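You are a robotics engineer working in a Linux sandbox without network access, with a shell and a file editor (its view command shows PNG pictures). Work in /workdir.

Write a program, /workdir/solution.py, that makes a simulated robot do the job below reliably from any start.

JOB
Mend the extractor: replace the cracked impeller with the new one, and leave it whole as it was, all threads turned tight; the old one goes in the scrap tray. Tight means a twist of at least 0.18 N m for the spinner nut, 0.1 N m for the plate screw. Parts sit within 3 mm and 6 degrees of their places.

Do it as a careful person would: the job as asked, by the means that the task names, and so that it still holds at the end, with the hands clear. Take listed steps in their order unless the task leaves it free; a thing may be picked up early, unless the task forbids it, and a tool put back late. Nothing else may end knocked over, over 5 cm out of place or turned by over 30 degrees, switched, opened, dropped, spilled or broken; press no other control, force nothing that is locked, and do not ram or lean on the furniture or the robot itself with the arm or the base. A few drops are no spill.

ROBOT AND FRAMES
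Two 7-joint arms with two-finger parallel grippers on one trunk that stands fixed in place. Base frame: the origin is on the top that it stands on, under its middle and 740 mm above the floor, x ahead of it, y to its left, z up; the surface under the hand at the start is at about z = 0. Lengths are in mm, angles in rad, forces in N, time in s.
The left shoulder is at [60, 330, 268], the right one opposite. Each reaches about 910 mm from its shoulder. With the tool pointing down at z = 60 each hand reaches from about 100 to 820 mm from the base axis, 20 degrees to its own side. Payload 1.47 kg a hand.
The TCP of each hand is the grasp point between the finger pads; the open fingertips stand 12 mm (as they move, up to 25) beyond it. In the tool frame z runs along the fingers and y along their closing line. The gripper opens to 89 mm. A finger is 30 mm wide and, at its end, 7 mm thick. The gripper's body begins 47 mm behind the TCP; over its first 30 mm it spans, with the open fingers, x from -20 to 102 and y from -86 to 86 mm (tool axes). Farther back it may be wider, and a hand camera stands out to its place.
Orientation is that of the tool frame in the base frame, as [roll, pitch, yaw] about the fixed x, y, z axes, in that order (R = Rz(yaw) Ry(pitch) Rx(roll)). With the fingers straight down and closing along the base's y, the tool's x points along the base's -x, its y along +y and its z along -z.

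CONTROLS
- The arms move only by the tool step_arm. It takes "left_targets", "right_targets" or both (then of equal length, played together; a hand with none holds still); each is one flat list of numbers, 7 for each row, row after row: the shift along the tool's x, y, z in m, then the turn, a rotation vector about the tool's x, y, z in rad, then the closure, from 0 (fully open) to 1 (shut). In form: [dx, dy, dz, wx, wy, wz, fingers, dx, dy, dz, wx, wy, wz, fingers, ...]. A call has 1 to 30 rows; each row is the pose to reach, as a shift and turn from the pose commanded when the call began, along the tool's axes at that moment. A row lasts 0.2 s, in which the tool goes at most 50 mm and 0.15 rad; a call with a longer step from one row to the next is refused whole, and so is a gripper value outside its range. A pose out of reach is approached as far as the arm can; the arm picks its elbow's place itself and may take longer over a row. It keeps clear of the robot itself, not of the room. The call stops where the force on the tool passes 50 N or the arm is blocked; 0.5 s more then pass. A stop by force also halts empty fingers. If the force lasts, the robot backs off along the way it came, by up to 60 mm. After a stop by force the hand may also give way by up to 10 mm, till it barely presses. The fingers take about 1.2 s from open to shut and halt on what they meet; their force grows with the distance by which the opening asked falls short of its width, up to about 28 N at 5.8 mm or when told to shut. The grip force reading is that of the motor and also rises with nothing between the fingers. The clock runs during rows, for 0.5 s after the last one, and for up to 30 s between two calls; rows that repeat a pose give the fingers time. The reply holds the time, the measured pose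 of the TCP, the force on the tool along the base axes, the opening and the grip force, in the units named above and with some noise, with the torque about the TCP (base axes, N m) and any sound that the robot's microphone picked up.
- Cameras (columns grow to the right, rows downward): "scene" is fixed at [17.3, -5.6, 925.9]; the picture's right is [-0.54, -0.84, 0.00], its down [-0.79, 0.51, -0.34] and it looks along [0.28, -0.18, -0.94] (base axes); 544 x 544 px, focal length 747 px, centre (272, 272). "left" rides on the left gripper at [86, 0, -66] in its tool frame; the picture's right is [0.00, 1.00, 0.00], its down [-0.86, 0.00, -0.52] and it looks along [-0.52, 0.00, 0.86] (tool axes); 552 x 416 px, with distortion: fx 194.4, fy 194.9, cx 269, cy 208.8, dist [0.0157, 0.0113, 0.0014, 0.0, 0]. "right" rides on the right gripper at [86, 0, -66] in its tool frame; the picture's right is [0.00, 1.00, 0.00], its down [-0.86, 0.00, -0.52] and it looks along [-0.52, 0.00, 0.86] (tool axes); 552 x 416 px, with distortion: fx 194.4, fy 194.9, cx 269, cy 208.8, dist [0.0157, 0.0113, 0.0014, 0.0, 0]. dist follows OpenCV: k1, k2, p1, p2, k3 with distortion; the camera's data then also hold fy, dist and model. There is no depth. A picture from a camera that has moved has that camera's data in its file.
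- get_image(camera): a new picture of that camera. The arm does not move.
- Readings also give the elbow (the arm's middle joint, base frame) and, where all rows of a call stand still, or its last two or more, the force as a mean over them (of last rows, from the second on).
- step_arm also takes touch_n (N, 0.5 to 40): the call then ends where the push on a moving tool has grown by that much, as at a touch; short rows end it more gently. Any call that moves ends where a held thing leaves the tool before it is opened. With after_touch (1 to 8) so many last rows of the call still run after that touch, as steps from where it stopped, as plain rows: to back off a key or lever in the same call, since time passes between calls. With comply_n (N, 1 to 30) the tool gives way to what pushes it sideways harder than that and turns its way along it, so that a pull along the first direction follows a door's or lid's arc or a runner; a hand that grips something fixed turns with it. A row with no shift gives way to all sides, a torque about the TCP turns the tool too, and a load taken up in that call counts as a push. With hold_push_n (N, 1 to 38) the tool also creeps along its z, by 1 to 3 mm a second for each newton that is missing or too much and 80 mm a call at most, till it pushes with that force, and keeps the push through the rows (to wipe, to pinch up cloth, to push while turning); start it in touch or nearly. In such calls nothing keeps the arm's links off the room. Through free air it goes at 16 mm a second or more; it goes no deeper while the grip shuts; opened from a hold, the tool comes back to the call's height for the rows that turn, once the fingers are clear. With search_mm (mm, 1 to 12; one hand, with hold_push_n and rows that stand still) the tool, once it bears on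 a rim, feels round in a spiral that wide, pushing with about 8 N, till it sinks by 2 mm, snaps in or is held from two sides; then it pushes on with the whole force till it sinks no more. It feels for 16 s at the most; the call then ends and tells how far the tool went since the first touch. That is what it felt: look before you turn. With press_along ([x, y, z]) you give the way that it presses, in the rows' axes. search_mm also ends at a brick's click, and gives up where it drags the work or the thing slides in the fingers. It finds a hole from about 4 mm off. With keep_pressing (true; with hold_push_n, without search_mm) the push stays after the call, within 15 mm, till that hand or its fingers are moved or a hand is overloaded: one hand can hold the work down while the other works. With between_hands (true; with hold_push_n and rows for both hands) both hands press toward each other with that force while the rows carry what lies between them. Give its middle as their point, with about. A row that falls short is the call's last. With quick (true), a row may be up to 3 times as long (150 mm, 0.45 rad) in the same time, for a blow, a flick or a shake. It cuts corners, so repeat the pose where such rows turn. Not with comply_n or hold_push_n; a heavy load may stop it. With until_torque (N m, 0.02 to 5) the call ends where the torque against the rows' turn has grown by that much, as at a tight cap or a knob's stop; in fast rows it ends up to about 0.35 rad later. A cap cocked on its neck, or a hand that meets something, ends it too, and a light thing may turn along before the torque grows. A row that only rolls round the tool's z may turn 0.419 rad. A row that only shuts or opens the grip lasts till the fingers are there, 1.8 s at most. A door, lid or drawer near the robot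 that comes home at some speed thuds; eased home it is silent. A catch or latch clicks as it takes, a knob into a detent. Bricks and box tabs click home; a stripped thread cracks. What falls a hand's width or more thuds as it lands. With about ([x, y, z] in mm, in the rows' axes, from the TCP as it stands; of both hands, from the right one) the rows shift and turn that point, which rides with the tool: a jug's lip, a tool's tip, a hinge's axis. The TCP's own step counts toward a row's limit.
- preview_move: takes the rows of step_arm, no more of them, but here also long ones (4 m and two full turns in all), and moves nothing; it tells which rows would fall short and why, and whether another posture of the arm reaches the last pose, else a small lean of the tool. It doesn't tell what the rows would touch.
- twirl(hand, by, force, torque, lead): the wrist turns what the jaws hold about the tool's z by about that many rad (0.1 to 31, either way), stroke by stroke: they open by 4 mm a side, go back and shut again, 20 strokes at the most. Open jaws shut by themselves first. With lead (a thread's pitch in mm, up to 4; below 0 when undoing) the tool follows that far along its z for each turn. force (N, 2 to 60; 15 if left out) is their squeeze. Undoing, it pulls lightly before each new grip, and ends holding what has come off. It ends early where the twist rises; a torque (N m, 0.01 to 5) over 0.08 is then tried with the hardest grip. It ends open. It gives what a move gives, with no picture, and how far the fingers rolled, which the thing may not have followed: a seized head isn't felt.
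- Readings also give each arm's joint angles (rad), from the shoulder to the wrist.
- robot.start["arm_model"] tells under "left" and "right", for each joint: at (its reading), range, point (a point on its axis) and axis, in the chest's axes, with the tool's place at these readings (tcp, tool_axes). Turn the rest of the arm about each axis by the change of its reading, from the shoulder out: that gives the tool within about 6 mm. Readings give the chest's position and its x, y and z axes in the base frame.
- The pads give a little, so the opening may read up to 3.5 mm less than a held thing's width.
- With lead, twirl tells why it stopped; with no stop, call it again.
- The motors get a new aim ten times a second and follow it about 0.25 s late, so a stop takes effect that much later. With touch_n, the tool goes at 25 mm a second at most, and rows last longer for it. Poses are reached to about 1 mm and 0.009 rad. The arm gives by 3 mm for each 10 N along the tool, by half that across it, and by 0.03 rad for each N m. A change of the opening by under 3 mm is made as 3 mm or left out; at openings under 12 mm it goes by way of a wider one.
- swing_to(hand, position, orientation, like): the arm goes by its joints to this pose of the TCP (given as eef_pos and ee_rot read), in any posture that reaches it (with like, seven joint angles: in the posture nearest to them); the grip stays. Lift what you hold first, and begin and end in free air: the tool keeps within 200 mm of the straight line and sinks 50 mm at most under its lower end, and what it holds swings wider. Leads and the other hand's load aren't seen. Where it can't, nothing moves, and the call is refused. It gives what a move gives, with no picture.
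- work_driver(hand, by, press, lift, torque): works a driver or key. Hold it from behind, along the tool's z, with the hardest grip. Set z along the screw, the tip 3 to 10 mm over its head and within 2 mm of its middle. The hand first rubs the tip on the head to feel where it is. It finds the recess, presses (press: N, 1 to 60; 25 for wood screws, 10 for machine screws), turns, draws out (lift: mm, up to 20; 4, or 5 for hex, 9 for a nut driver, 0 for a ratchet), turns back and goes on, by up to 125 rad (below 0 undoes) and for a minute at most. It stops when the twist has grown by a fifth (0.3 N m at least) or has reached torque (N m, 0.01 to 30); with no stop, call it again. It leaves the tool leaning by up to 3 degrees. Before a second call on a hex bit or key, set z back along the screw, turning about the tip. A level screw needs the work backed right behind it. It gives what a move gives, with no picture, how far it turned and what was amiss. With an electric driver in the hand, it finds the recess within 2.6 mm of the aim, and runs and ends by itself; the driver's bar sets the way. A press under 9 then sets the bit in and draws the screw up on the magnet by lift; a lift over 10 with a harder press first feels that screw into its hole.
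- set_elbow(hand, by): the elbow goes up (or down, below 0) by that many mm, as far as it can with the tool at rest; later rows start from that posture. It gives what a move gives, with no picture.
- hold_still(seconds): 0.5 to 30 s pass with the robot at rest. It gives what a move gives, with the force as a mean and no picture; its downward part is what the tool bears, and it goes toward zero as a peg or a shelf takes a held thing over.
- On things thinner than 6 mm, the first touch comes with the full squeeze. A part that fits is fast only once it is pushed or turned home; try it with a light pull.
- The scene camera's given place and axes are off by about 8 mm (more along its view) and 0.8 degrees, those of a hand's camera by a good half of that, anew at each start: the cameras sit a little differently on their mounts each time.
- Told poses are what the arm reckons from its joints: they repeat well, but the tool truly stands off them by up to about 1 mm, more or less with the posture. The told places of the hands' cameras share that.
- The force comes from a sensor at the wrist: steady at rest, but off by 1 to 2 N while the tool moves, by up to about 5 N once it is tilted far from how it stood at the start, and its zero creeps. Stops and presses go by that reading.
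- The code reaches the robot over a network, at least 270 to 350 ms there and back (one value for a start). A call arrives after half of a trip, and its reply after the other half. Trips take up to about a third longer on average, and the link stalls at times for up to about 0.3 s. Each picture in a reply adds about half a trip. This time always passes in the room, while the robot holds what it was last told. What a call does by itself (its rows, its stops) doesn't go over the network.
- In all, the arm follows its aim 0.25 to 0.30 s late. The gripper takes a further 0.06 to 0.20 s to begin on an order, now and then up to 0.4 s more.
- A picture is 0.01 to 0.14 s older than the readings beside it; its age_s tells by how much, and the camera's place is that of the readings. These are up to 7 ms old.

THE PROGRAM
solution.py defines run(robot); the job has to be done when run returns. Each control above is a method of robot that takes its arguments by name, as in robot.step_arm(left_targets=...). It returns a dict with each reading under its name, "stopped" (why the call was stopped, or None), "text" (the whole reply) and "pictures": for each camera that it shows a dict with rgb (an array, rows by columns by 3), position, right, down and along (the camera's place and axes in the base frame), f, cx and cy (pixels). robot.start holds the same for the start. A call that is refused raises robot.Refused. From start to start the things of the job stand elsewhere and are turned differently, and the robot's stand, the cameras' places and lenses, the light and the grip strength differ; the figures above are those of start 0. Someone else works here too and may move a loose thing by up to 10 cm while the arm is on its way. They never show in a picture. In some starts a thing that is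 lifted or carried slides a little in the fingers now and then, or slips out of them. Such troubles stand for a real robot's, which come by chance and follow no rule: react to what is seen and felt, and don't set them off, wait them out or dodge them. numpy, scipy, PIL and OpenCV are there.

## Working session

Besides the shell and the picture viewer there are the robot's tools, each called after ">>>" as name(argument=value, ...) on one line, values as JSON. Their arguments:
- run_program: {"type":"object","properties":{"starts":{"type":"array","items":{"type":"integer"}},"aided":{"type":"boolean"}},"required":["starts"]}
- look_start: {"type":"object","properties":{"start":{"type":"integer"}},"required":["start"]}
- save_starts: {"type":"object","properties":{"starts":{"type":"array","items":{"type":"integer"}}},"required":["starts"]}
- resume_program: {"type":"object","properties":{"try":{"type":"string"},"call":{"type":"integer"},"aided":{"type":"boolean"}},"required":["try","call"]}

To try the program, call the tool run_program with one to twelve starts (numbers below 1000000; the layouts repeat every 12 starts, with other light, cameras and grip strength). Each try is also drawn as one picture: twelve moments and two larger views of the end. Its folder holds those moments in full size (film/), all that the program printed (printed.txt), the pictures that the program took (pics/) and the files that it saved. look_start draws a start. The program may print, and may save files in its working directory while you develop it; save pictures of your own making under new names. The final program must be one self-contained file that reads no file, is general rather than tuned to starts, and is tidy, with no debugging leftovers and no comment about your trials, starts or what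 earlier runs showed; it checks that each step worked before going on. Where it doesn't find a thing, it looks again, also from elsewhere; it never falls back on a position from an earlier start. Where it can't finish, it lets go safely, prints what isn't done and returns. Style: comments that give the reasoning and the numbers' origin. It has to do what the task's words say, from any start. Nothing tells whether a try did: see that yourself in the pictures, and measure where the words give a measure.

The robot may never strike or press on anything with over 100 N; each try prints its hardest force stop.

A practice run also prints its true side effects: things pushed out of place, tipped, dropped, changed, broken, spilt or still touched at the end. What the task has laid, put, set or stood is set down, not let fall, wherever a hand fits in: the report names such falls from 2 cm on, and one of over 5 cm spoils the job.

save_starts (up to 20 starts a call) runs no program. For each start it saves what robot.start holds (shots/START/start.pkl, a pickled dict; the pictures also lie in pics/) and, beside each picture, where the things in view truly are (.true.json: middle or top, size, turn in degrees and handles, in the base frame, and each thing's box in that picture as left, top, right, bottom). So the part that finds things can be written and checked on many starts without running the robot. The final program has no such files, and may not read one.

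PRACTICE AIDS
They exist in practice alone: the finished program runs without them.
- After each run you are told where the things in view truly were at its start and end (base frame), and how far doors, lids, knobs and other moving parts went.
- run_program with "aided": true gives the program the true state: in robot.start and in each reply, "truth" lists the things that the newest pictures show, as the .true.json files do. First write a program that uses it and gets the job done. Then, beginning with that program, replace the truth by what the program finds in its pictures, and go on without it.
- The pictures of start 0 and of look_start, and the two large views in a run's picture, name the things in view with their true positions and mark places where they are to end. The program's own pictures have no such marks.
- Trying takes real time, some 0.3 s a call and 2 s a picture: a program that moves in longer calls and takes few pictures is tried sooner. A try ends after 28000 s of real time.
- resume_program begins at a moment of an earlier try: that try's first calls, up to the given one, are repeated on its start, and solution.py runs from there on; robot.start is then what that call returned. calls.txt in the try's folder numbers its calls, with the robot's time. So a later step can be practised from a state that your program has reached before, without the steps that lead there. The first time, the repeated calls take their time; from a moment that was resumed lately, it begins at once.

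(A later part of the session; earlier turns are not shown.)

```bash
cd /workdir && grep -E "^  #(2[0-4][0-9]|25[0-3]) |screws|screw x1" runs/039_start83/log.txt | awk '/#212 /{f=1} f' | head -52 | cut -c1-165 | sed 's/: the force on the tool.*//; s/J-\?[0-9]*\/-\?[0-9]*\/[0-9]*//'
```

```text
  #212 t430 r turn_screw n5  (210.4 -124.9 233.4 y188.8 l-8.1,-1.2) F[ 0.  -0.2 -1.1] Mz0.00 w31.5   
  #213 t434 r turn_screw n13  (210.7 -125.0 233.3 y-81.2 l1.4,-7.7) F[-0.2 -0.2 -0.8] Mz-0.01 w31.5   
  #214 t435 r lower n3 t3 (210.9 -124.8 229.4 y-81.6 l1.3,-7.6) F[-0.3 -0.4  0.5] Mz-0.01 w31.5  row 3 (right hand)
  #215 t437 r turn_screw n2 h7 (211.1 -124.5 229.3 y-81.6 l1.4,-7.5) F[-0.8 -1.1  6. ] Mz-0.02 w31.5   
  #216 t441 r turn_screw n13 h7,u0.2 (211.2 -125.5 229.9 y188.4 l-7.9,-1.1) F[-0.8 -1.   5.6] Mz-0.02 w31.5   
  #217 t442 r turn_screw n4  (211.1 -125.7 233.8 y188.4 l-8.1,-1.1) F[-0.4 -0.1 -0.9] Mz-0.01 w31.5   
  #218 t446 r turn_screw n13  (210.4 -125.0 234.0 y-81.4 l1.2,-7.9) F[-0.2 -0.2 -1. ] Mz-0.01 w31.5   
  #219 t447 r lower n3 t3 (210.3 -125.1 231.2 y-81.3 l1.2,-7.6) F[ 0.  -1.  -1.5] Mz-0.01 w31.5  row 3 (right hand)
  #220 t449 r turn_screw n2 h7 (210.6 -125.0 230.1 y-81.3 l1.3,-7.6) F[-1.2 -1.6  6.2] Mz-0.01 w31.5   
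  #221 t452 r turn_screw n13 h7,u0.2 (211.4 -124.9 230.8 y188.5 l-8.0,-0.9) F[-0.7 -1.7  7.9] Mz0.00 w31.5   
  #222 t454 r turn_screw n5  (210.7 -126.0 235.5 y188.4 l-7.9,-1.5) F[ 0.  -0.3 -0.9] Mz0.00 w31.5   
  #223 t458 r turn_screw n13  (210.3 -125.5 235.1 y-81.4 l1.2,-7.9) F[-0.1 -0.1 -1. ] Mz-0.01 w31.5   
  #224 t460 r lower n3 t3 (210.6 -125.1 231.3 y-81.2 l1.3,-7.7) F[-0.4 -0.8 -1. ] Mz-0.01 w31.5  row 3 (right hand)
  #225 t461 r turn_screw n2 h7 (210.9 -124.7 230.8 y-81.2 l1.4,-7.6) F[-1.5 -1.9  8.1] Mz-0.02 w31.5   
  #226 t465 r turn_screw n13 h7,u0.2 (211.4 -125.3 231.6 y188.6 l-7.8,-1.1) F[-0.5 -2.3  6.6] Mz-0.01 w31.5   
  #227 t467 r turn_screw n4  (211.0 -125.2 235.4 y188.6 l-7.8,-1.6) F[-0.3 -0.4 -1.2] Mz0.00 w31.5   
  #228 t470 r turn_screw n13  (210.9 -125.6 235.5 y-81.4 l1.2,-7.9) F[-0.1 -0.4 -0.9] Mz-0.01 w31.5   
  #229 t472 r lower n2 t3 (210.7 -124.5 230.2 y-81.2 l1.5,-8.1) F[-0.5 -0.4 -1.1] Mz-0.01 w31.5  row 2 (right hand)
  #230 t473 r turn_screw n2 h7 (211.3 -124.5 229.2 y-81.2 l1.7,-8.0) F[-2.3 -1.1  7.5] Mz-0.02 w31.5   
  #231 t477 r turn_screw n13 h7,u0.2 (211.1 -124.8 229.2 y188.6 l-8.5,-1.2) F[ 0.  -1.3  4.7] Mz0.01 w31.5   
  #232 t479 r turn_screw n5  (210.9 -125.5 235.1 y188.6 l-7.7,-1.3) F[-0.4 -0.5 -1.3] Mz0.01 w31.5   
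  #233 t481 r turn_screw n6  (211.0 -125.8 245.1 y188.6 l-7.7,-1.3) F[-0.4 -0.1 -1.1] Mz0.00 w31.5   
  #236 t491 r travel n39  (211.0 -124.6 246.8 y-81.3 l1.0,-7.8) F[-0.3 -0.1 -1.1] Mz-0.01 w31.5   
      screws [([210.0, -126.0, 57.0], [48.0, 66.0], 0), ([217.0, -248.0, 57.0], [48.0, 66.0], 0)]
      screws [([210.0, -126.0, 57.0], [48.0, 66.0], 0), ([217.0, -248.0, 57.0], [48.0, 66.0], 0)]
  #239 t493 r gauge_driver n1  (192.6 -127.8 236.5 y-81.3 l1.4,-8.3) F[-0.1 -0.4 -1.1] Mz-0.01 w31.5   
  #240 t496 r lower n6 t3 (192.8 -127.8 220.7 y-81.3 l1.3,-8.2) F[-0.3 -0.1 -0.1] Mz-0.01 w31.5  row 6 (right hand)
  #241 t497 r gauge_driver n4 h5 (193.1 -127.1 220.8 y-81.3 l1.4,-8.1) F[-1.1 -1.5  6. ] Mz-0.02 w31.5   
      screws [([210.0, -126.0, 57.0], [48.0, 66.0], 0), ([217.0, -248.0, 57.0], [48.0, 66.0], 0)]
  #243 t499 r gauge_driver n3  (192.3 -127.9 233.4 y-81.3 l1.4,-8.3) F[-0.3 -0.4 -0.9] Mz-0.02 w31.5   
    fit[28] screw x1 (210.5 -125.0 62.6 y0.0 l0.0,0.0) share 1.00 moved 0.2 err [0.54 1.05] dyaw 0.0 true z [48.0, 66.0] tilt 0
  #244 t501 r align n4  (210.5 -123.9 233.3 y-81.2 l1.0,-7.6) F[-0.3 -0.5 -0.8] Mz-0.01 w31.5   
  #245 t503 r align n3  (209.7 -124.6 233.5 y-81.8 l1.0,-7.6) F[-0.2 -0.5 -0.9] Mz-0.02 w31.5   
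  #246 t504 r align n3  (209.6 -124.0 233.6 y-81.3 l1.1,-7.5) F[-0.3 -0.3 -0.8] Mz-0.01 w31.5   
  #247 t506 r lower n3 t3 (209.9 -124.0 228.7 y-81.3 l1.0,-7.4) F[-0.3 -0.7 -0.6] Mz-0.01 w31.5  row 3 (right hand)
  #248 t507 r turn_screw n2 h7 (210.3 -123.5 228.6 y-81.2 l1.2,-7.2) F[-1.8 -2.   7.5] Mz-0.02 w31.5   
  #249 t509 r turn_screw n13 h7,u0.2 (209.7 -125.1 227.5 y-9.2 l7.4,-1.4) F[ 1.   0.7 -0.5] Mz0.00 w31.5  row 5 (right hand): the torque grew by the amoun
  #250 t511 r turn_screw n4  (209.3 -125.7 233.5 y-9.3 l7.8,-1.1) F[-0.2 -0.2 -1.2] Mz0.00 w31.5   
  #251 t513 r turn_screw n5  (209.5 -125.5 243.3 y-9.3 l7.8,-1.2) F[-0.1 -0.3 -0.6] Mz-0.02 w31.5   
  #253 t518 r travel n23  (119.0 -479.7 266.2 y-81.7 l1.3,-7.3) F[-0.1 -0.3 -0.9] Mz-0.01 w31.5   
      screws [([210.0, -125.0, 57.0], [48.0, 66.0], 0), ([254.0, -239.0, 57.0], [48.0, 66.0], 0)]
      screws [([210.0, -125.0, 57.0], [48.0, 66.0], 0), ([254.0, -239.0, 57.0], [48.0, 66.0], 0)]
      screws [([210.0, -125.0, 57.0], [48.0, 66.0], 0), ([254.0, -239.0, 57.0], [48.0, 66.0], 0)]
      screws [([210.0, -125.0, 57.0], [48.0, 66.0], 0), ([254.0, -239.0, 57.0], [48.0, 66.0], 0)]
      screws [([210.0, -125.0, 57.0], [48.0, 66.0], 0), ([254.0, -239.0, 57.0], [48.0, 66.0], 0)]
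      screws [([211.0, -123.0, 57.0], [48.0, 66.0], 0), ([253.0, -237.0, 57.0], [48.0, 66.0], 0)]
      screws [([211.0, -123.0, 57.0], [48.0, 66.0], 0), ([253.0, -237.0, 57.0], [48.0, 66.0], 0)]
      screws [([211.0, -123.0, 57.0], [48.0, 66.0], 0), ([253.0, -237.0, 57.0], [48.0, 66.0], 0)]
      screws [([211.0, -123.0, 57.0], [48.0, 66.0], 0), ([253.0, -237.0, 57.0], [48.0, 66.0], 0)]
    fit[37] screw x1 (253.4 -237.2 62.7 y0.0 l0.0,0.0) share 1.00 moved 0.1 err [ 0.4  -0.19] dyaw 0.0 true z [48.0, 66.0] tilt 0
      screws [([211.0, -123.0, 57.0], [48.0, 66.0], 0), ([253.0, -238.0, 57.0], [48.0, 66.0], 0)]
      screws [([211.0, -123.0, 57.0], [48.0, 66.0], 0), ([253.0, -238.0, 57.0], [48.0, 66.0], 0)]
```

```bash
cd /workdir && sed -n 375,450p runs/039_start83/log.txt | grep -vE "search|fit.*(housing|driver)|align|gauge|travel" | cut -c1-165 | sed 's/: the force on the tool.*//; s/J-\?[0-9]*\/-\?[0-9]*\/[0-9]*//'
```

```text
    fit[37] screw x1 (253.4 -237.2 62.7 y0.0 l0.0,0.0) share 1.00 moved 0.1 err [ 0.4  -0.19] dyaw 0.0 true z [48.0, 66.0] tilt 0
  #309 t620 r lower n3 t3 (253.8 -237.1 237.4 y-109.8 l-3.1,-8.3) F[-0.5 -0.6  0.5] Mz-0.01 w31.5  row 3 (right hand)
  #310 t622 r turn_screw n2 h7 (254.3 -236.8 237.3 y-109.8 l-2.9,-8.2) F[-1.5 -0.7  5.8] Mz-0.01 w31.5   
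  #311 t626 r turn_screw n13 h7,u0.2 (253.6 -237.5 236.5 y160.6 l-8.7,3.0) F[-0.4 -1.8  7.6] Mz0.01 w31.5   
  #312 t628 r turn_screw n5  (252.9 -238.3 240.6 y160.6 l-8.7,3.0) F[-0.4 -0.3 -0.9] Mz0.01 w31.5   
  #313 t631 r turn_screw n13  (254.6 -237.9 240.7 y-109.7 l-2.8,-8.8) F[-0.4 -0.2 -0.7] Mz-0.02 w31.5   
  #314 t633 r lower n3 t3 (254.7 -237.9 236.5 y-109.5 l-2.7,-8.7) F[-0.3 -0.4  0.4] Mz0.00 w31.5  row 3 (right hand)
  #315 t634 r turn_screw n2 h7 (255.1 -237.8 236.5 y-109.5 l-2.6,-8.6) F[-1.3 -0.6  5.9] Mz-0.01 w31.5   
  #316 t638 r turn_screw n13 h7,u0.2 (253.2 -238.0 236.5 y160.2 l-8.9,3.1) F[-0.6 -0.7  5. ] Mz0.02 w31.5   
  #317 t640 r turn_screw n4  (252.8 -238.1 239.8 y160.2 l-8.8,3.2) F[-0.4 -0.3 -1.1] Mz0.02 w31.5   
  #318 t642 r turn_screw n5  (252.3 -238.0 250.3 y160.2 l-8.8,3.1) F[-0.4 -0.2 -1.2] Mz0.00 w31.5   
      screws [([211.0, -123.0, 57.0], [48.0, 66.0], 0), ([253.0, -238.0, 57.0], [48.0, 66.0], 0)]
      screws [([211.0, -123.0, 57.0], [48.0, 66.0], 0), ([253.0, -238.0, 57.0], [48.0, 66.0], 0)]
  #325 t656 r lower n6 t3 (229.6 -117.4 229.4 y-80.9 l1.5,-8.9) F[-0.7 -0.5  0.5] Mz-0.01 w31.5  row 6 (right hand)
      screws [([211.0, -123.0, 57.0], [48.0, 66.0], 0), ([253.0, -238.0, 57.0], [48.0, 66.0], 0)]
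    fit[40] screw x1 (211.1 -122.3 62.7 y0.0 l0.0,0.0) share 1.00 moved 0.4 err [0.15 0.74] dyaw 0.0 true z [48.0, 66.0] tilt 0
  #332 t667 r lower n3 t3 (212.2 -122.0 237.5 y-81.0 l1.7,-8.6) F[-0.4 -0.8 -0.1] Mz-0.01 w31.5  row 3 (right hand)
  #333 t668 r turn_screw n2 h7 (212.7 -121.7 237.4 y-81.0 l1.8,-8.4) F[-1.3 -1.8  7.6] Mz-0.01 w31.5   
  #334 t670 r turn_screw n13 h7,u0.2 (211.1 -120.0 236.4 y7.6 l8.6,1.1) F[ 0.4  1.4 -1.3] Mz0.01 w31.5  row 6 (right hand): the torque grew by the amount 
  #335 t672 r turn_screw n4  (210.3 -122.6 242.7 y7.4 l8.8,1.9) F[-0.2  0.  -0.8] Mz0.00 w31.5   
  #336 t674 r turn_screw n5  (211.6 -121.9 251.5 y7.4 l8.8,1.9) F[-0.4 -0.3 -1.1] Mz0.00 w31.5   
      screws [([211.0, -121.0, 57.0], [48.0, 66.0], 0), ([291.0, -213.0, 57.0], [48.0, 66.0], 0)]
    fit[41] stand x1 (97.8 -517.6 0.0 y-81.8 l0.0,0.0) share 1.00 moved 0.4 err [-0.21  0.4 ] dyaw 0.2 true z [0.0, 85.0] tilt 0
    fit[41] stand x1 (97.8 -517.6 0.0 y-81.8 l0.0,0.0) share 1.00 moved 0.4 err [-0.21  0.4 ] dyaw 0.2 true z [0.0, 85.0] tilt 0
      screws [([211.0, -121.0, 57.0], [48.0, 66.0], 0), ([291.0, -213.0, 57.0], [48.0, 66.0], 0)]
  #342 t685 r lower n7 t3 (132.3 -481.6 258.1 y-81.7 l1.6,-9.0) F[-0.6  0.1  0.3] Mz-0.02 w31.5  row 7 (right hand)
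      screws [([211.0, -121.0, 57.0], [48.0, 66.0], 0), ([291.0, -213.0, 57.0], [48.0, 66.0], 0)]
    fit[43] bore x1 (120.3 -481.4 84.8 y-81.8 l0.0,0.0) share 1.00 moved 0.5 
  #348 t694 r lower n6 t3 (121.2 -480.7 238.9 y-81.7 l1.3,-8.5) F[-0.4 -0.3 -1. ] Mz-0.01 w31.5   
  #349 t698 r lower n15 t10 (120.6 -481.1 185.1 y-81.6 l1.4,-8.6) F[-0.5  0.2  0.7] Mz-0.01 w31.5  row 15 (right hand)
  #350 t699 r grip n1  (120.7 -481.0 185.0 y-81.7 l1.7,-8.3) F[-0.6 -0.3  0.2] Mz-0.01 w54.7   
  #351 t701 r release n5  (121.0 -480.8 251.3 y-81.7 l1.7,-8.3) F[-0.4 -0.3  0.3] Mz-0.02 w54.7   
      screws [([211.0, -121.0, 57.0], [48.0, 66.0], 0), ([291.0, -213.0, 57.0], [48.0, 66.0], 0)]
      screws [([211.0, -121.0, 57.0], [48.0, 66.0], 0), ([291.0, -213.0, 57.0], [48.0, 66.0], 0)]
  #361 t721 r fetch n14 t5 (250.6 -167.3 72.8 y-4.4 l0.2,0.0) F[-0.6 -0.4  0.2] Mz0.01 w88.9   
  #362 t723 r grip n1  (250.9 -167.0 73.0 y-4.4 l0.1,0.0) F[-0.4 -0.7  2.5] Mz-0.01 w82.1   
  #363 t726 r lift n10 t7 (250.6 -167.3 82.5 y-4.3 l0.2,0.0) F[-0.6 -0.3 -1. ] Mz0.03 w82.1  row 7 (right hand)
```

```bash
cd /workdir && cat > dev/lg.sh <<'E'
#!/bin/bash
# lg.sh run start from to [exclude]
awk -v a=$3 -v b=$4 '{ if (match($0,/^  #[0-9]+/)) c=substr($0,4,RLENGTH-3)+0; if (c>=a && c<=b) print }' /workdir/runs/0$1_start$2/log.txt | grep -vE "${5:-search}" | sed 's/: the force on the tool.*/ TOUCH/; s/: the torque grew.*/ TORQ/; s/ J-\?[0-9]*\/-\?[0-9]*\/-\?[0-9]*//; s/(right hand)//; s/(left hand)//; s/^ *//; s/  */ /g' | cut -c1-170
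E
chmod +x dev/lg.sh; dev/lg.sh 39 73 186 209 "search|driver x1"; echo; dev/lg.sh 39 73 222 275 "search|driver x1|align|housing x1|stand"
```

```text
#186 t398 r lower n3 t3 (110.8 -116.1 235.0 y-58.6 l3.7,-6.0) F[-0.5 0.1 0.4] Mz0.01 w31.6 row 3 TOUCH
#187 t399 r turn_screw n2 h7 (110.8 -115.7 234.9 y-58.6 l3.7,-5.9) F[-0.8 -0.5 6.4] Mz0.01 w31.6 
#188 t403 r turn_screw n13 h7,u0.2 (113.2 -116.7 234.7 y211.1 l-6.4,-3.1) F[-0.3 -2.6 6.5] Mz0.02 w31.6 
#189 t405 r turn_screw n4 (113.0 -116.3 239.9 y211.0 l-6.4,-3.9) F[-0.5 -0.1 -0.6] Mz0.02 w31.6 
#190 t408 r turn_screw n13 (109.8 -116.3 239.5 y-58.6 l3.7,-6.1) F[-0.3 0.2 -0.7] Mz0.02 w31.6 
#191 t410 r lower n3 t3 (110.3 -116.1 235.6 y-58.5 l3.5,-6.1) F[0. 0.1 0.2] Mz0.02 w31.6 row 3 TOUCH
#192 t411 r turn_screw n2 h7 (110.4 -115.7 235.5 y-58.4 l3.5,-5.9) F[-0.4 -0.6 6.7] Mz0.01 w31.6 
#193 t415 r turn_screw n13 h7,u0.2 (112.9 -116.5 235.5 y211.2 l-6.5,-3.1) F[ 0.5 -2.7 6.7] Mz0.01 w31.6 
#194 t417 r turn_screw n5 (113.8 -117.0 240.2 y211.1 l-6.1,-3.8) F[-0.1 -0.2 -0.8] Mz0.02 w31.6 
#195 t420 r turn_screw n13 (110.4 -116.2 239.8 y-58.7 l3.8,-6.0) F[-0.5 0.4 -0.6] Mz0.01 w31.6 
#196 t422 r lower n3 t3 (110.6 -115.9 236.5 y-58.6 l3.7,-6.0) F[0.2 0.1 0.7] Mz0.01 w31.6 row 3 TOUCH
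#197 t423 r turn_screw n2 h7 (110.6 -115.4 236.5 y-58.5 l3.7,-5.8) F[-0.3 -0.7 6.8] Mz0.00 w31.6 
#198 t427 r turn_screw n13 h7,u0.2 (113.0 -116.3 235.7 y211.2 l-6.5,-3.2) F[ 1.1 -2.2 7.8] Mz0.02 w31.6 
#199 t429 r turn_screw n5 (112.6 -116.5 239.9 y211.0 l-6.1,-3.8) F[-0.2 -0.1 -0.6] Mz0.02 w31.6 
#200 t433 r turn_screw n13 (110.6 -116.0 240.1 y-58.5 l3.8,-6.2) F[-0.2 0.2 -1. ] Mz0.03 w31.6 
#201 t434 r lower n3 t3 (110.6 -116.3 237.5 y-58.6 l3.8,-6.1) F[-0.1 -0.1 0.5] Mz0.02 w31.6 row 3 TOUCH
#202 t435 r turn_screw n2 h7 (110.4 -115.3 237.6 y-58.5 l3.6,-5.9) F[-0.3 -1.3 6.6] Mz0.02 w31.6 
#203 t442 r wiggle n26 h4 (110.0 -115.5 236.6 y-58.9 l4.3,-6.2) F[-1.5 0.4 3.4] Mz-0.01 w31.6 
#204 t443 r turn_screw n13 h7,u0.2 (109.9 -117.0 236.6 y-54.7 l4.3,-6.0) F[-0.3 0.6 1.4] Mz0.02 w31.6 row 2 TORQ
#205 t444 r turn_screw n4 (110.2 -115.7 242.2 y-54.9 l4.4,-6.1) F[-0.4 0.1 -0.9] Mz0.02 w31.6 
#206 t446 r turn_screw n5 (109.8 -115.7 251.8 y-54.9 l4.4,-5.3) F[-0.5 0. -0.9] Mz0.01 w31.6 
#208 t453 r travel n26 (134.9 -461.0 274.2 y-84.7 l0.8,-6.9) F[-0.2 0. -0.9] Mz0.01 w31.6 
screws [([112.0, -118.0, 57.0], [48.0, 66.0], 0)]
fit[23] stand x1 (111.1 -500.0 0.0 y-84.4 l0.0,0.0) share 1.00 moved 0.6 err [0.13 2.97] dyaw 0.6 true z [0.0, 85.0] tilt 0
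fit[23] stand x1 (111.1 -500.0 0.0 y-84.4 l0.0,0.0) share 1.00 moved 0.6 err [0.13 2.97] dyaw 0.6 true z [0.0, 85.0] tilt 0
screws [([112.0, -118.0, 57.0], [48.0, 66.0], 0)]

#222 t476 r release n5 (135.7 -460.7 247.1 y-84.7 l0.7,-6.3) F[-0.4 0. 0. ] Mz0.01 w54.9 
== STEP 3 taking off the plate at call 222 cpu 20
#224 t480 r travel n16 (299.8 -329.0 388.7 y26.0 l-0.1,-0.1) F[-0.5 -0.1 0.1] Mz0.02 w54.9 
#226 t487 l travel n27 (164.7 -147.8 137.3 y-74.5 l0.1,-0.3) F[ 0.6 0.4 -0.6] Mz-0.01 w88.7 
screws [([112.0, -118.0, 57.0], [48.0, 66.0], 0), ([232.0, -96.0, 57.0], [48.0, 66.0], 0)]
#229 t490 l travel n7 (172.3 -106.7 137.1 y-34.7 l-0.0,-0.0) F[ 0.5 0.4 -0.4] Mz0.00 w88.7 
screws [([112.0, -118.0, 57.0], [48.0, 66.0], 0), ([232.0, -96.0, 57.0], [48.0, 66.0], 0)]
#234 t499 l fetch n14 t5 (171.1 -106.8 72.9 y-34.3 l0.0,0.0) F[ 0.6 0.4 -0.4] Mz0.00 w88.7 
#235 t501 l grip n1 (171.1 -106.8 73.2 y-34.3 l0.0,0.0) F[ 0.6 0.3 -0.5] Mz0.00 w82.2 
#236 t504 l lift n10 t7 (170.8 -106.9 83.2 y-34.4 l-0.2,-0.3) F[ 0.3 -0.4 -4.6] Mz0.00 w82.2 row 8 TOUCH
While taking off the plate: the plate doesn't come free.
#237 t505 l free_hands n1 (170.8 -106.8 83.1 y-34.3 l-0.1,-0.4) F[ 0.1 -0.6 -3.9] Mz0.03 w82.2 
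#238 t506 r free_hands n1 (299.4 -329.1 387.6 y26.0 l-0.1,-0.1) F[-0.3 0.3 0.1] Mz0.01 w54.9 
#239 t508 l free_hands n6 t5 (171.0 -107.0 88.6 y-34.2 l-0.6,-1.0) F[ 0.2 0.6 -7.9] Mz0.04 w82.2 row 6 TOUCH
#240 t509 l free_hands n1 (170.5 -106.1 87.6 y-34.4 l-0.7,-1.0) F[-0.3 -0.8 -7.5] Mz0.00 w82.2 
#241 t510 l grip n1 (170.7 -107.3 88.7 y-34.3 l-0.0,-0.2) F[ 0.3 0. -0.7] Mz-0.01 w88.7 
#242 t512 l release n5 (170.6 -106.7 154.5 y-34.4 l-0.1,-0.2) F[ 0.4 0.1 -0.6] Mz-0.01 w88.7 
#244 t518 l travel n23 (300.1 329.5 390.8 y-25.9 l-0.1,0.1) F[ 0.3 0.3 -0.5] Mz0.00 w88.7 
#246 t523 r travel n16 (134.7 -464.2 251.3 y-84.4 l0.9,-8.4) F[-0.4 0.1 0.4] Mz0.01 w54.9 
screws [([112.0, -117.0, 57.0], [48.0, 66.0], 0), ([228.0, -93.0, 59.0], [50.0, 68.0], 68)]
#249 t529 r fetch n14 t5 (135.3 -463.7 185.6 y-83.9 l0.9,-8.4) F[-0.5 0.2 0.2] Mz0.01 w54.9 
#250 t530 r grip n1 (135.3 -463.6 185.7 y-83.9 l0.9,-8.4) F[-0.5 0.1 0.4] Mz0.01 w31.6 
#251 t533 r lift n10 t7 (135.4 -463.6 209.5 y-83.9 l0.9,-8.4) F[-0.4 0.2 -0.8] Mz0.00 w31.6 
#252 t536 r lift n6 (135.3 -463.5 273.5 y-83.8 l1.0,-8.4) F[-0.6 0.4 -0.9] Mz0.01 w31.6 
#254 t541 r travel n21 (232.7 -97.0 252.2 y-81.4 l1.4,-8.6) F[-0.2 0.3 -0.8] Mz0.02 w31.6 
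screws [([112.0, -117.0, 57.0], [48.0, 66.0], 0), ([228.0, -93.0, 59.0], [50.0, 68.0], 68)]
screws [([112.0, -117.0, 57.0], [48.0, 66.0], 0), ([228.0, -93.0, 59.0], [50.0, 68.0], 68)]
#257 t543 r gauge_driver n1 (227.2 -76.3 244.0 y-81.5 l1.4,-7.9) F[-0.6 0.1 -0.8] Mz0.00 w31.6 
#258 t546 r lower n7 t3 (227.3 -76.1 230.4 y-81.4 l1.0,-7.5) F[-0.6 -0.1 0.4] Mz0.01 w31.6 row 6 TOUCH
#259 t547 r gauge_driver n4 h5 (227.5 -75.9 230.4 y-81.4 l1.0,-7.5) F[-0.8 -0.3 4.5] Mz0.01 w31.6 
screws [([112.0, -117.0, 57.0], [48.0, 66.0], 0), ([228.0, -94.0, 59.0], [49.0, 68.0], 66)]
#261 t549 r gauge_driver n3 (227.2 -76.0 244.2 y-81.4 l0.9,-7.6) F[-0.3 0.3 -0.6] Mz0.02 w31.6 
fit[31] screw x1 (231.3 -94.2 61.8 y0.0 l0.0,0.0) share 0.44 moved 1.2 err [ 3.27 -0.2 ] dyaw 0.0 true z [49.0, 68.0] tilt 66
While taking off the plate: the driver's tip and the screw are not where they should be.
#262 t550 l free_hands n1 (300.2 329.4 391.6 y-25.9 l-0.1,0.1) F[0.2 0.3 0.1] Mz-0.01 w88.7 
#263 t552 r free_hands n1 (227.2 -76.0 243.8 y-81.4 l0.9,-7.6) F[-0.4 0.1 -0.9] Mz0.01 w31.6 
#264 t555 r free_hands n11 (227.5 -76.2 273.3 y-81.4 l0.9,-7.6) F[-0.5 -0.1 -0.7] Mz0.01 w31.6 
#266 t560 r travel n23 (135.9 -462.6 273.2 y-84.0 l0.9,-7.6) F[-0.3 0. -0.7] Mz0.01 w31.6 
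screws [([112.0, -117.0, 57.0], [48.0, 66.0], 0), ([228.0, -94.0, 59.0], [49.0, 68.0], 66)]
screws [([112.0, -117.0, 57.0], [48.0, 66.0], 0), ([228.0, -94.0, 59.0], [49.0, 68.0], 66)]
#269 t563 r gauge_driver n1 (145.1 -461.8 272.2 y-83.5 l0.5,-7.3) F[-0.5 0.1 -0.8] Mz0.01 w31.6 
#270 t565 r lower n6 t3 (145.3 -461.1 258.4 y-83.5 l0.5,-7.4) F[-0.5 0.1 0.6] Mz0.02 w31.6 row 6 TOUCH
#271 t566 r gauge_driver n4 h5 (145.3 -461.3 258.4 y-83.5 l0.5,-7.5) F[-1.1 0.9 4.6] Mz0.02 w31.6 
screws [([112.0, -117.0, 57.0], [48.0, 66.0], 0), ([228.0, -94.0, 59.0], [49.0, 68.0], 66)]
#273 t568 r gauge_driver n3 (145.1 -461.3 273.1 y-83.5 l0.5,-7.3) F[-0.5 0.1 -0.9] Mz0.01 w31.6 
fit[34] bore x1 (135.3 -464.4 84.6 y-83.7 l0.0,0.0) share 1.00 moved 0.9 
#275 t572 r lower n6 t3 (135.3 -463.0 239.6 y-84.0 l1.0,-8.4) F[-0.4 0.1 -0.5] Mz0.02 w31.6 
```

```bash
cd /workdir && grep -nE "^== |^While" runs/039_start81/log.txt runs/039_start82/log.txt | cut -c10-120;  dev/lg.sh 39 82 196 213 "search|driver x1"; echo; dev/lg.sh 39 81 225 250 "search|driver x1|align|housing x1|stand"; echo ...; dev/lg.sh 39 81 296 330 "search|driver x1|align|housing x1|stand"
```

```text
start81/log.txt:1:== STEP 0 finding the things at call 0 cpu 0
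start81/log.txt:68:== STEP 1 taking off the grille at call 46 cpu 14
start81/log.txt:94:== STEP 2 undoing the plate screws at call 72 cpu 18
start81/log.txt:390:== STEP 3 taking off the plate at call 320 cpu 22
start81/log.txt:406:While taking off the plate: the plate doesn't come free.
start81/log.txt:513:While taking off the plate: the plate doesn't come free.
start81/log.txt:557:While taking off the plate: the driver's tip and the screw are not where they should be.
start81/log.txt:610:While taking off the plate: the driver's tip and the screw are not where they should be.
start81/log.txt:636:== FAILED taking off the plate
start82/log.txt:1:== STEP 0 finding the things at call 0 cpu 0
start82/log.txt:60:== STEP 1 taking off the grille at call 40 cpu 14
start82/log.txt:101:== STEP 2 undoing the plate screws at call 79 cpu 21
start82/log.txt:393:== STEP 3 taking off the plate at call 285 cpu 25
start82/log.txt:405:While taking off the plate: the plate doesn't come free.
start82/log.txt:435:While freeing the hands: there is no free spot for the plate.
start82/log.txt:441:While freeing the hands: there is no free spot for the plate.
start82/log.txt:447:While freeing the hands: there is no free spot for the plate.
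start82/log.txt:448:== FAILED taking off the plate
#196 t457 r turn_screw n2 h7 (153.5 -212.9 223.7 y-38.5 l11.2,-8.8) F[-1.6 -1.1 8.6] Mz0.01 w31.6 
refused row 1 steps farther than a row can; nothing moved
#196 t457 r turn_screw n9 h7,u0.2 (153.5 -212.9 223.7 y-38.5 l11.2,-8.8) F[-1.6 -1.1 8.6] Mz0.01 w31.6 
#197 t463 r turn_screw n24 h7,u0.2 (154.5 -212.9 224.3 y141.4 l-11.1,9.3) F[ 0.2 -1.9 6.4] Mz-0.01 w31.6 
#198 t464 r turn_screw n4 (154.5 -212.6 228.8 y141.4 l-10.9,8.7) F[-0.2 0.1 -0.8] Mz0.00 w31.6 
#199 t467 r turn_screw n9 (152.2 -213.4 229.2 y-38.8 l10.9,-8.7) F[-0.7 0.3 -0.8] Mz0.00 w31.6 
#200 t469 r lower n3 t3 (152.8 -213.1 225.2 y-38.6 l10.6,-8.6) F[-0.3 0.3 -0.8] Mz0.00 w31.6 row 3 TOUCH
#201 t470 r turn_screw n2 h7 (152.9 -213.2 224.5 y-38.6 l10.6,-8.6) F[ 0.2 -1.8 7.9] Mz-0.02 w31.6 
#202 t473 r turn_screw n9 h7,u0.2 (154.0 -212.2 224.6 y141.4 l-11.2,9.2) F[ 0.9 -2.6 6.7] Mz0.01 w31.6 
#203 t475 r turn_screw n5 (153.9 -212.7 229.9 y141.3 l-10.8,8.7) F[-0.4 -0.1 -1. ] Mz0.01 w31.6 
#204 t478 r turn_screw n9 (152.5 -212.7 229.2 y-38.9 l10.9,-9.1) F[-0.7 -0.3 -0.8] Mz-0.02 w31.6 
#205 t479 r lower n3 t3 (152.6 -212.4 227.5 y-38.6 l11.0,-9.0) F[-0.9 0. 0.3] Mz-0.01 w31.6 row 3 TOUCH
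#206 t480 r turn_screw n2 h7 (152.6 -212.5 227.5 y-38.6 l10.9,-9.1) F[-1.2 -0.3 6.2] Mz-0.01 w31.6 
#207 t487 r wiggle n26 h4 (152.2 -212.9 224.8 y-38.8 l10.8,-9.4) F[-0.2 1.2 0.4] Mz-0.01 w31.6 
refused row 1 steps farther than a row can; nothing moved
#207 t487 r turn_screw n9 h7,u0.2 (152.2 -212.9 224.8 y-38.8 l10.8,-9.4) F[-0.2 1.2 0.4] Mz-0.01 w31.6 
#208 t488 r turn_screw n24 h7,u0.2 (153.5 -213.0 224.6 y-35.5 l11.0,-8.1) F[0.2 0.1 0. ] Mz0.01 w31.6 row 2 TORQ
#209 t490 r turn_screw n4 (152.8 -212.3 231.1 y-35.6 l11.3,-8.6) F[-0.6 0.3 -0.8] Mz0.00 w31.6 
#210 t492 r turn_screw n5 (151.9 -212.9 239.6 y-35.6 l11.3,-8.6) F[-0.7 0.1 -0.9] Mz0.00 w31.6 
#212 t495 r travel n7 (146.3 -90.4 239.6 y-65.3 l6.3,-13.0) F[-0.2 -0.3 -1. ] Mz0.01 w31.6 
screws [([118.0, -96.0, 51.0], [42.0, 60.0], 0)]
fit[29] housing x1 (150.5 -152.0 0.0 y272.6 l0.0,0.0) share 0.00 moved 0.0 err [13.63 2.29] dyaw -15.4 true z [0.0, 62.0] tilt 0
fit[29] housing x1 (135.6 -153.7 0.0 y287.5 l0.0,0.0) share 1.00 moved 0.8 err [-1.26 0.59] dyaw -0.5 true z [0.0, 62.0] tilt 0

#226 t459 l lower n3 t3 (183.8 175.1 221.7 y-187.7 l0.8,-0.0) F[ 0.1 -0.2 0.6] Mz-0.02 w28.8 row 3 TOUCH
#227 t460 l turn_screw n2 h7 (184.1 174.8 221.7 y-187.7 l0.9,-0.2) F[-0.4 0.8 6.6] Mz-0.03 w28.8 
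#228 t464 l turn_screw n13 h7,u0.2 (183.2 172.5 221.6 y81.7 l0.5,-1.0) F[-1.7 1.8 8.1] Mz-0.01 w28.8 
#229 t466 l turn_screw n6 (183.0 172.1 229.4 y81.7 l-0.1,-0.5) F[ 0.8 0.1 -0.5] Mz-0.02 w28.8 
#230 t470 l turn_screw n13 (183.5 175.4 229.0 y-188.2 l0.3,0.0) F[ 0.7 0.3 -0.5] Mz-0.02 w28.8 
#231 t472 l lower n3 t3 (183.3 175.2 221.5 y-188.0 l0.4,0.0) F[0.2 0.1 0.6] Mz-0.02 w28.8 row 3 TOUCH
#232 t473 l turn_screw n2 h7 (183.6 174.9 221.5 y-188.0 l0.5,-0.1) F[-0.5 1. 6.4] Mz-0.02 w28.8 
#233 t477 l turn_screw n13 h7,u0.2 (183.3 172.8 221.7 y82.1 l0.4,-0.7) F[-1.2 2.1 7.7] Mz-0.02 w28.8 
#234 t478 l turn_screw n5 (183.7 173.1 227.2 y82.2 l-0.0,-0.1) F[ 0.8 0. -0.9] Mz-0.02 w28.8 
#235 t482 l turn_screw n13 (183.4 175.7 226.5 y-188.0 l0.4,0.0) F[ 0.8 0.2 -0.7] Mz-0.02 w28.8 
#236 t484 l lower n3 t3 (183.6 175.4 221.5 y-187.9 l0.4,0.0) F[0.5 0.6 0.8] Mz-0.01 w28.8 row 3 TOUCH
#237 t485 l turn_screw n2 h7 (183.6 175.6 221.5 y-187.8 l0.4,0.1) F[0.2 0.7 6. ] Mz-0.02 w28.8 
#238 t489 l turn_screw n13 h7,u0.2 (182.9 172.6 221.4 y81.8 l0.1,-0.8) F[-0.2 0.9 5.5] Mz-0.02 w28.8 
#239 t490 l turn_screw n4 (183.0 172.6 227.0 y81.9 l0.0,-0.6) F[ 0.6 0.2 -0.8] Mz-0.03 w28.8 
#240 t494 l turn_screw n13 (183.4 176.0 227.0 y-187.9 l0.7,-0.1) F[ 0.9 0.3 -0.5] Mz-0.02 w28.8 
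#241 t496 l lower n3 t3 (183.8 175.6 221.8 y-187.7 l0.7,-0.1) F[0.5 0.1 0.4] Mz-0.01 w28.8 row 3 TOUCH
#242 t497 l turn_screw n2 h7 (184.1 175.5 221.7 y-187.7 l0.8,-0.0) F[0. 0.7 7.8] Mz-0.02 w28.8 
#243 t501 l turn_screw n13 h7,u0.2 (183.3 173.0 221.5 y82.1 l0.2,-0.7) F[-1.6 1. 7.4] Mz-0.02 w28.8 
#244 t502 l turn_screw n5 (183.3 172.2 227.0 y82.2 l-0.3,-0.4) F[ 0.7 0.3 -0.8] Mz-0.02 w28.8 
#245 t506 l turn_screw n13 (183.5 175.6 226.6 y-188.0 l0.5,-0.0) F[ 0.9 0.2 -0.6] Mz-0.01 w28.8 
#246 t508 l lower n3 t3 (183.9 175.2 221.3 y-187.8 l0.5,-0.1) F[0.6 0.2 0.5] Mz-0.01 w28.8 row 3 TOUCH
#247 t509 l turn_screw n2 h7 (184.0 175.3 221.3 y-187.8 l0.6,0.0) F[0.4 0.9 6.6] Mz-0.02 w28.8 
#248 t513 l turn_screw n13 h7,u0.2 (183.1 172.3 221.5 y81.9 l0.2,-0.9) F[-0.3 1.3 7.5] Mz-0.01 w28.8 
#249 t515 l turn_screw n5 (182.7 172.8 227.0 y81.9 l-0.1,-0.6) F[ 1.2 0.2 -0.9] Mz-0.02 w28.8 
#250 t518 l turn_screw n13 (183.2 176.2 226.7 y-187.9 l0.4,0.0) F[ 0.5 0.2 -1. ] Mz-0.02 w28.8 
...
#299 t620 l lower n4 t3 (183.9 174.4 221.4 y-188.2 l0.4,-0.1) F[0.5 0.3 0.4] Mz-0.02 w28.8 row 4 TOUCH
#300 t622 l turn_screw n2 h7 (183.9 174.6 221.4 y-188.2 l0.4,-0.1) F[0.5 0.8 5.8] Mz-0.01 w28.8 
#301 t628 l wiggle n26 h4 (183.8 174.9 221.4 y-187.7 l0.8,-0.3) F[-0.3 1.3 3.4] Mz-0.02 w28.8 
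#302 t629 l turn_screw n13 h7,u0.2 (183.9 174.7 221.4 y-184.4 l0.4,0.5) F[ 1.7 -0.6 -0.3] Mz0.00 w28.8 row 2 TORQ
#303 t631 l turn_screw n4 (182.8 175.3 227.5 y-184.6 l0.8,-0.3) F[ 0.9 0.1 -0.6] Mz-0.02 w28.8 
#304 t632 l turn_screw n5 (184.0 175.2 236.0 y-184.5 l0.8,-0.3) F[ 0.9 0.1 -0.7] Mz-0.01 w28.8 
#306 t639 l travel n25 (131.1 -103.2 257.6 y-4.0 l-0.4,0.2) F[ 0.8 0.3 -0.6] Mz-0.02 w28.8 
screws [([182.0, 173.0, 57.0], [48.0, 66.0], 0), ([218.0, 56.0, 57.0], [48.0, 66.0], 0)]
screws [([182.0, 173.0, 57.0], [48.0, 66.0], 0), ([218.0, 56.0, 57.0], [48.0, 66.0], 0)]
#309 t641 l gauge_driver n1 (133.2 -93.5 259.8 y-4.0 l0.5,-0.4) F[ 0.9 0.2 -0.7] Mz-0.03 w28.8 
#310 t643 l lower n6 t3 (133.3 -93.7 243.6 y-4.0 l0.5,-0.5) F[0.6 0.3 0.9] Mz-0.02 w28.8 row 6 TOUCH
#311 t645 l gauge_driver n4 h5 (133.7 -93.8 243.6 y-4.0 l0.7,-0.5) F[0.3 0.6 4.4] Mz-0.02 w28.8 
screws [([182.0, 173.0, 57.0], [48.0, 66.0], 0), ([218.0, 56.0, 57.0], [48.0, 66.0], 0)]
#313 t647 l gauge_driver n3 (134.0 -93.1 256.8 y-4.0 l0.5,-0.4) F[ 0.7 0.1 -0.7] Mz-0.02 w28.8 
fit[37] bore x1 (133.6 -102.3 84.7 y-2.7 l0.0,0.0) share 1.00 moved 0.8 
#317 t654 l lower n6 t3 (132.6 -101.8 224.8 y-4.0 l-0.3,-0.1) F[ 1. 0.1 -0.5] Mz-0.01 w28.8 
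#318 t658 l lower n15 t10 (132.6 -102.7 170.6 y-4.0 l-0.3,-0.2) F[0.2 2.2 7. ] Mz-0.01 w28.8 
#319 t660 l grip n1 (132.6 -102.4 170.5 y-4.0 l-0.3,-0.1) F[ 0.9 -0.3 0.1] Mz-0.01 w55.2 
#320 t662 l release n5 (132.3 -101.7 233.1 y-3.9 l-0.3,-0.1) F[ 0.9 -0.1 0.2] Mz-0.02 w55.2 
== STEP 3 taking off the plate at call 320 cpu 22
#322 t666 l travel n16 (175.0 113.5 138.1 y-52.5 l-0.2,-0.1) F[1. 0.3 0.4] Mz-0.01 w88.8 
screws [([182.0, 173.0, 57.0], [48.0, 66.0], 0), ([218.0, 56.0, 57.0], [48.0, 66.0], 0)]
#325 t669 l travel n6 (199.8 113.3 137.8 y-28.4 l0.0,-0.2) F[ 0.1 -0.2 0.2] Mz-0.02 w88.8 
screws [([182.0, 173.0, 57.0], [48.0, 66.0], 0), ([218.0, 56.0, 57.0], [48.0, 66.0], 0)]
#329 t677 l fetch n14 t5 (199.5 113.8 72.1 y-27.9 l0.0,-0.2) F[0.7 0.1 0.3] Mz-0.01 w88.8 
#330 t679 l grip n1 (199.3 114.0 72.4 y-27.9 l-0.2,0.1) F[0.3 0.6 1.6] Mz0.02 w82.0 
```

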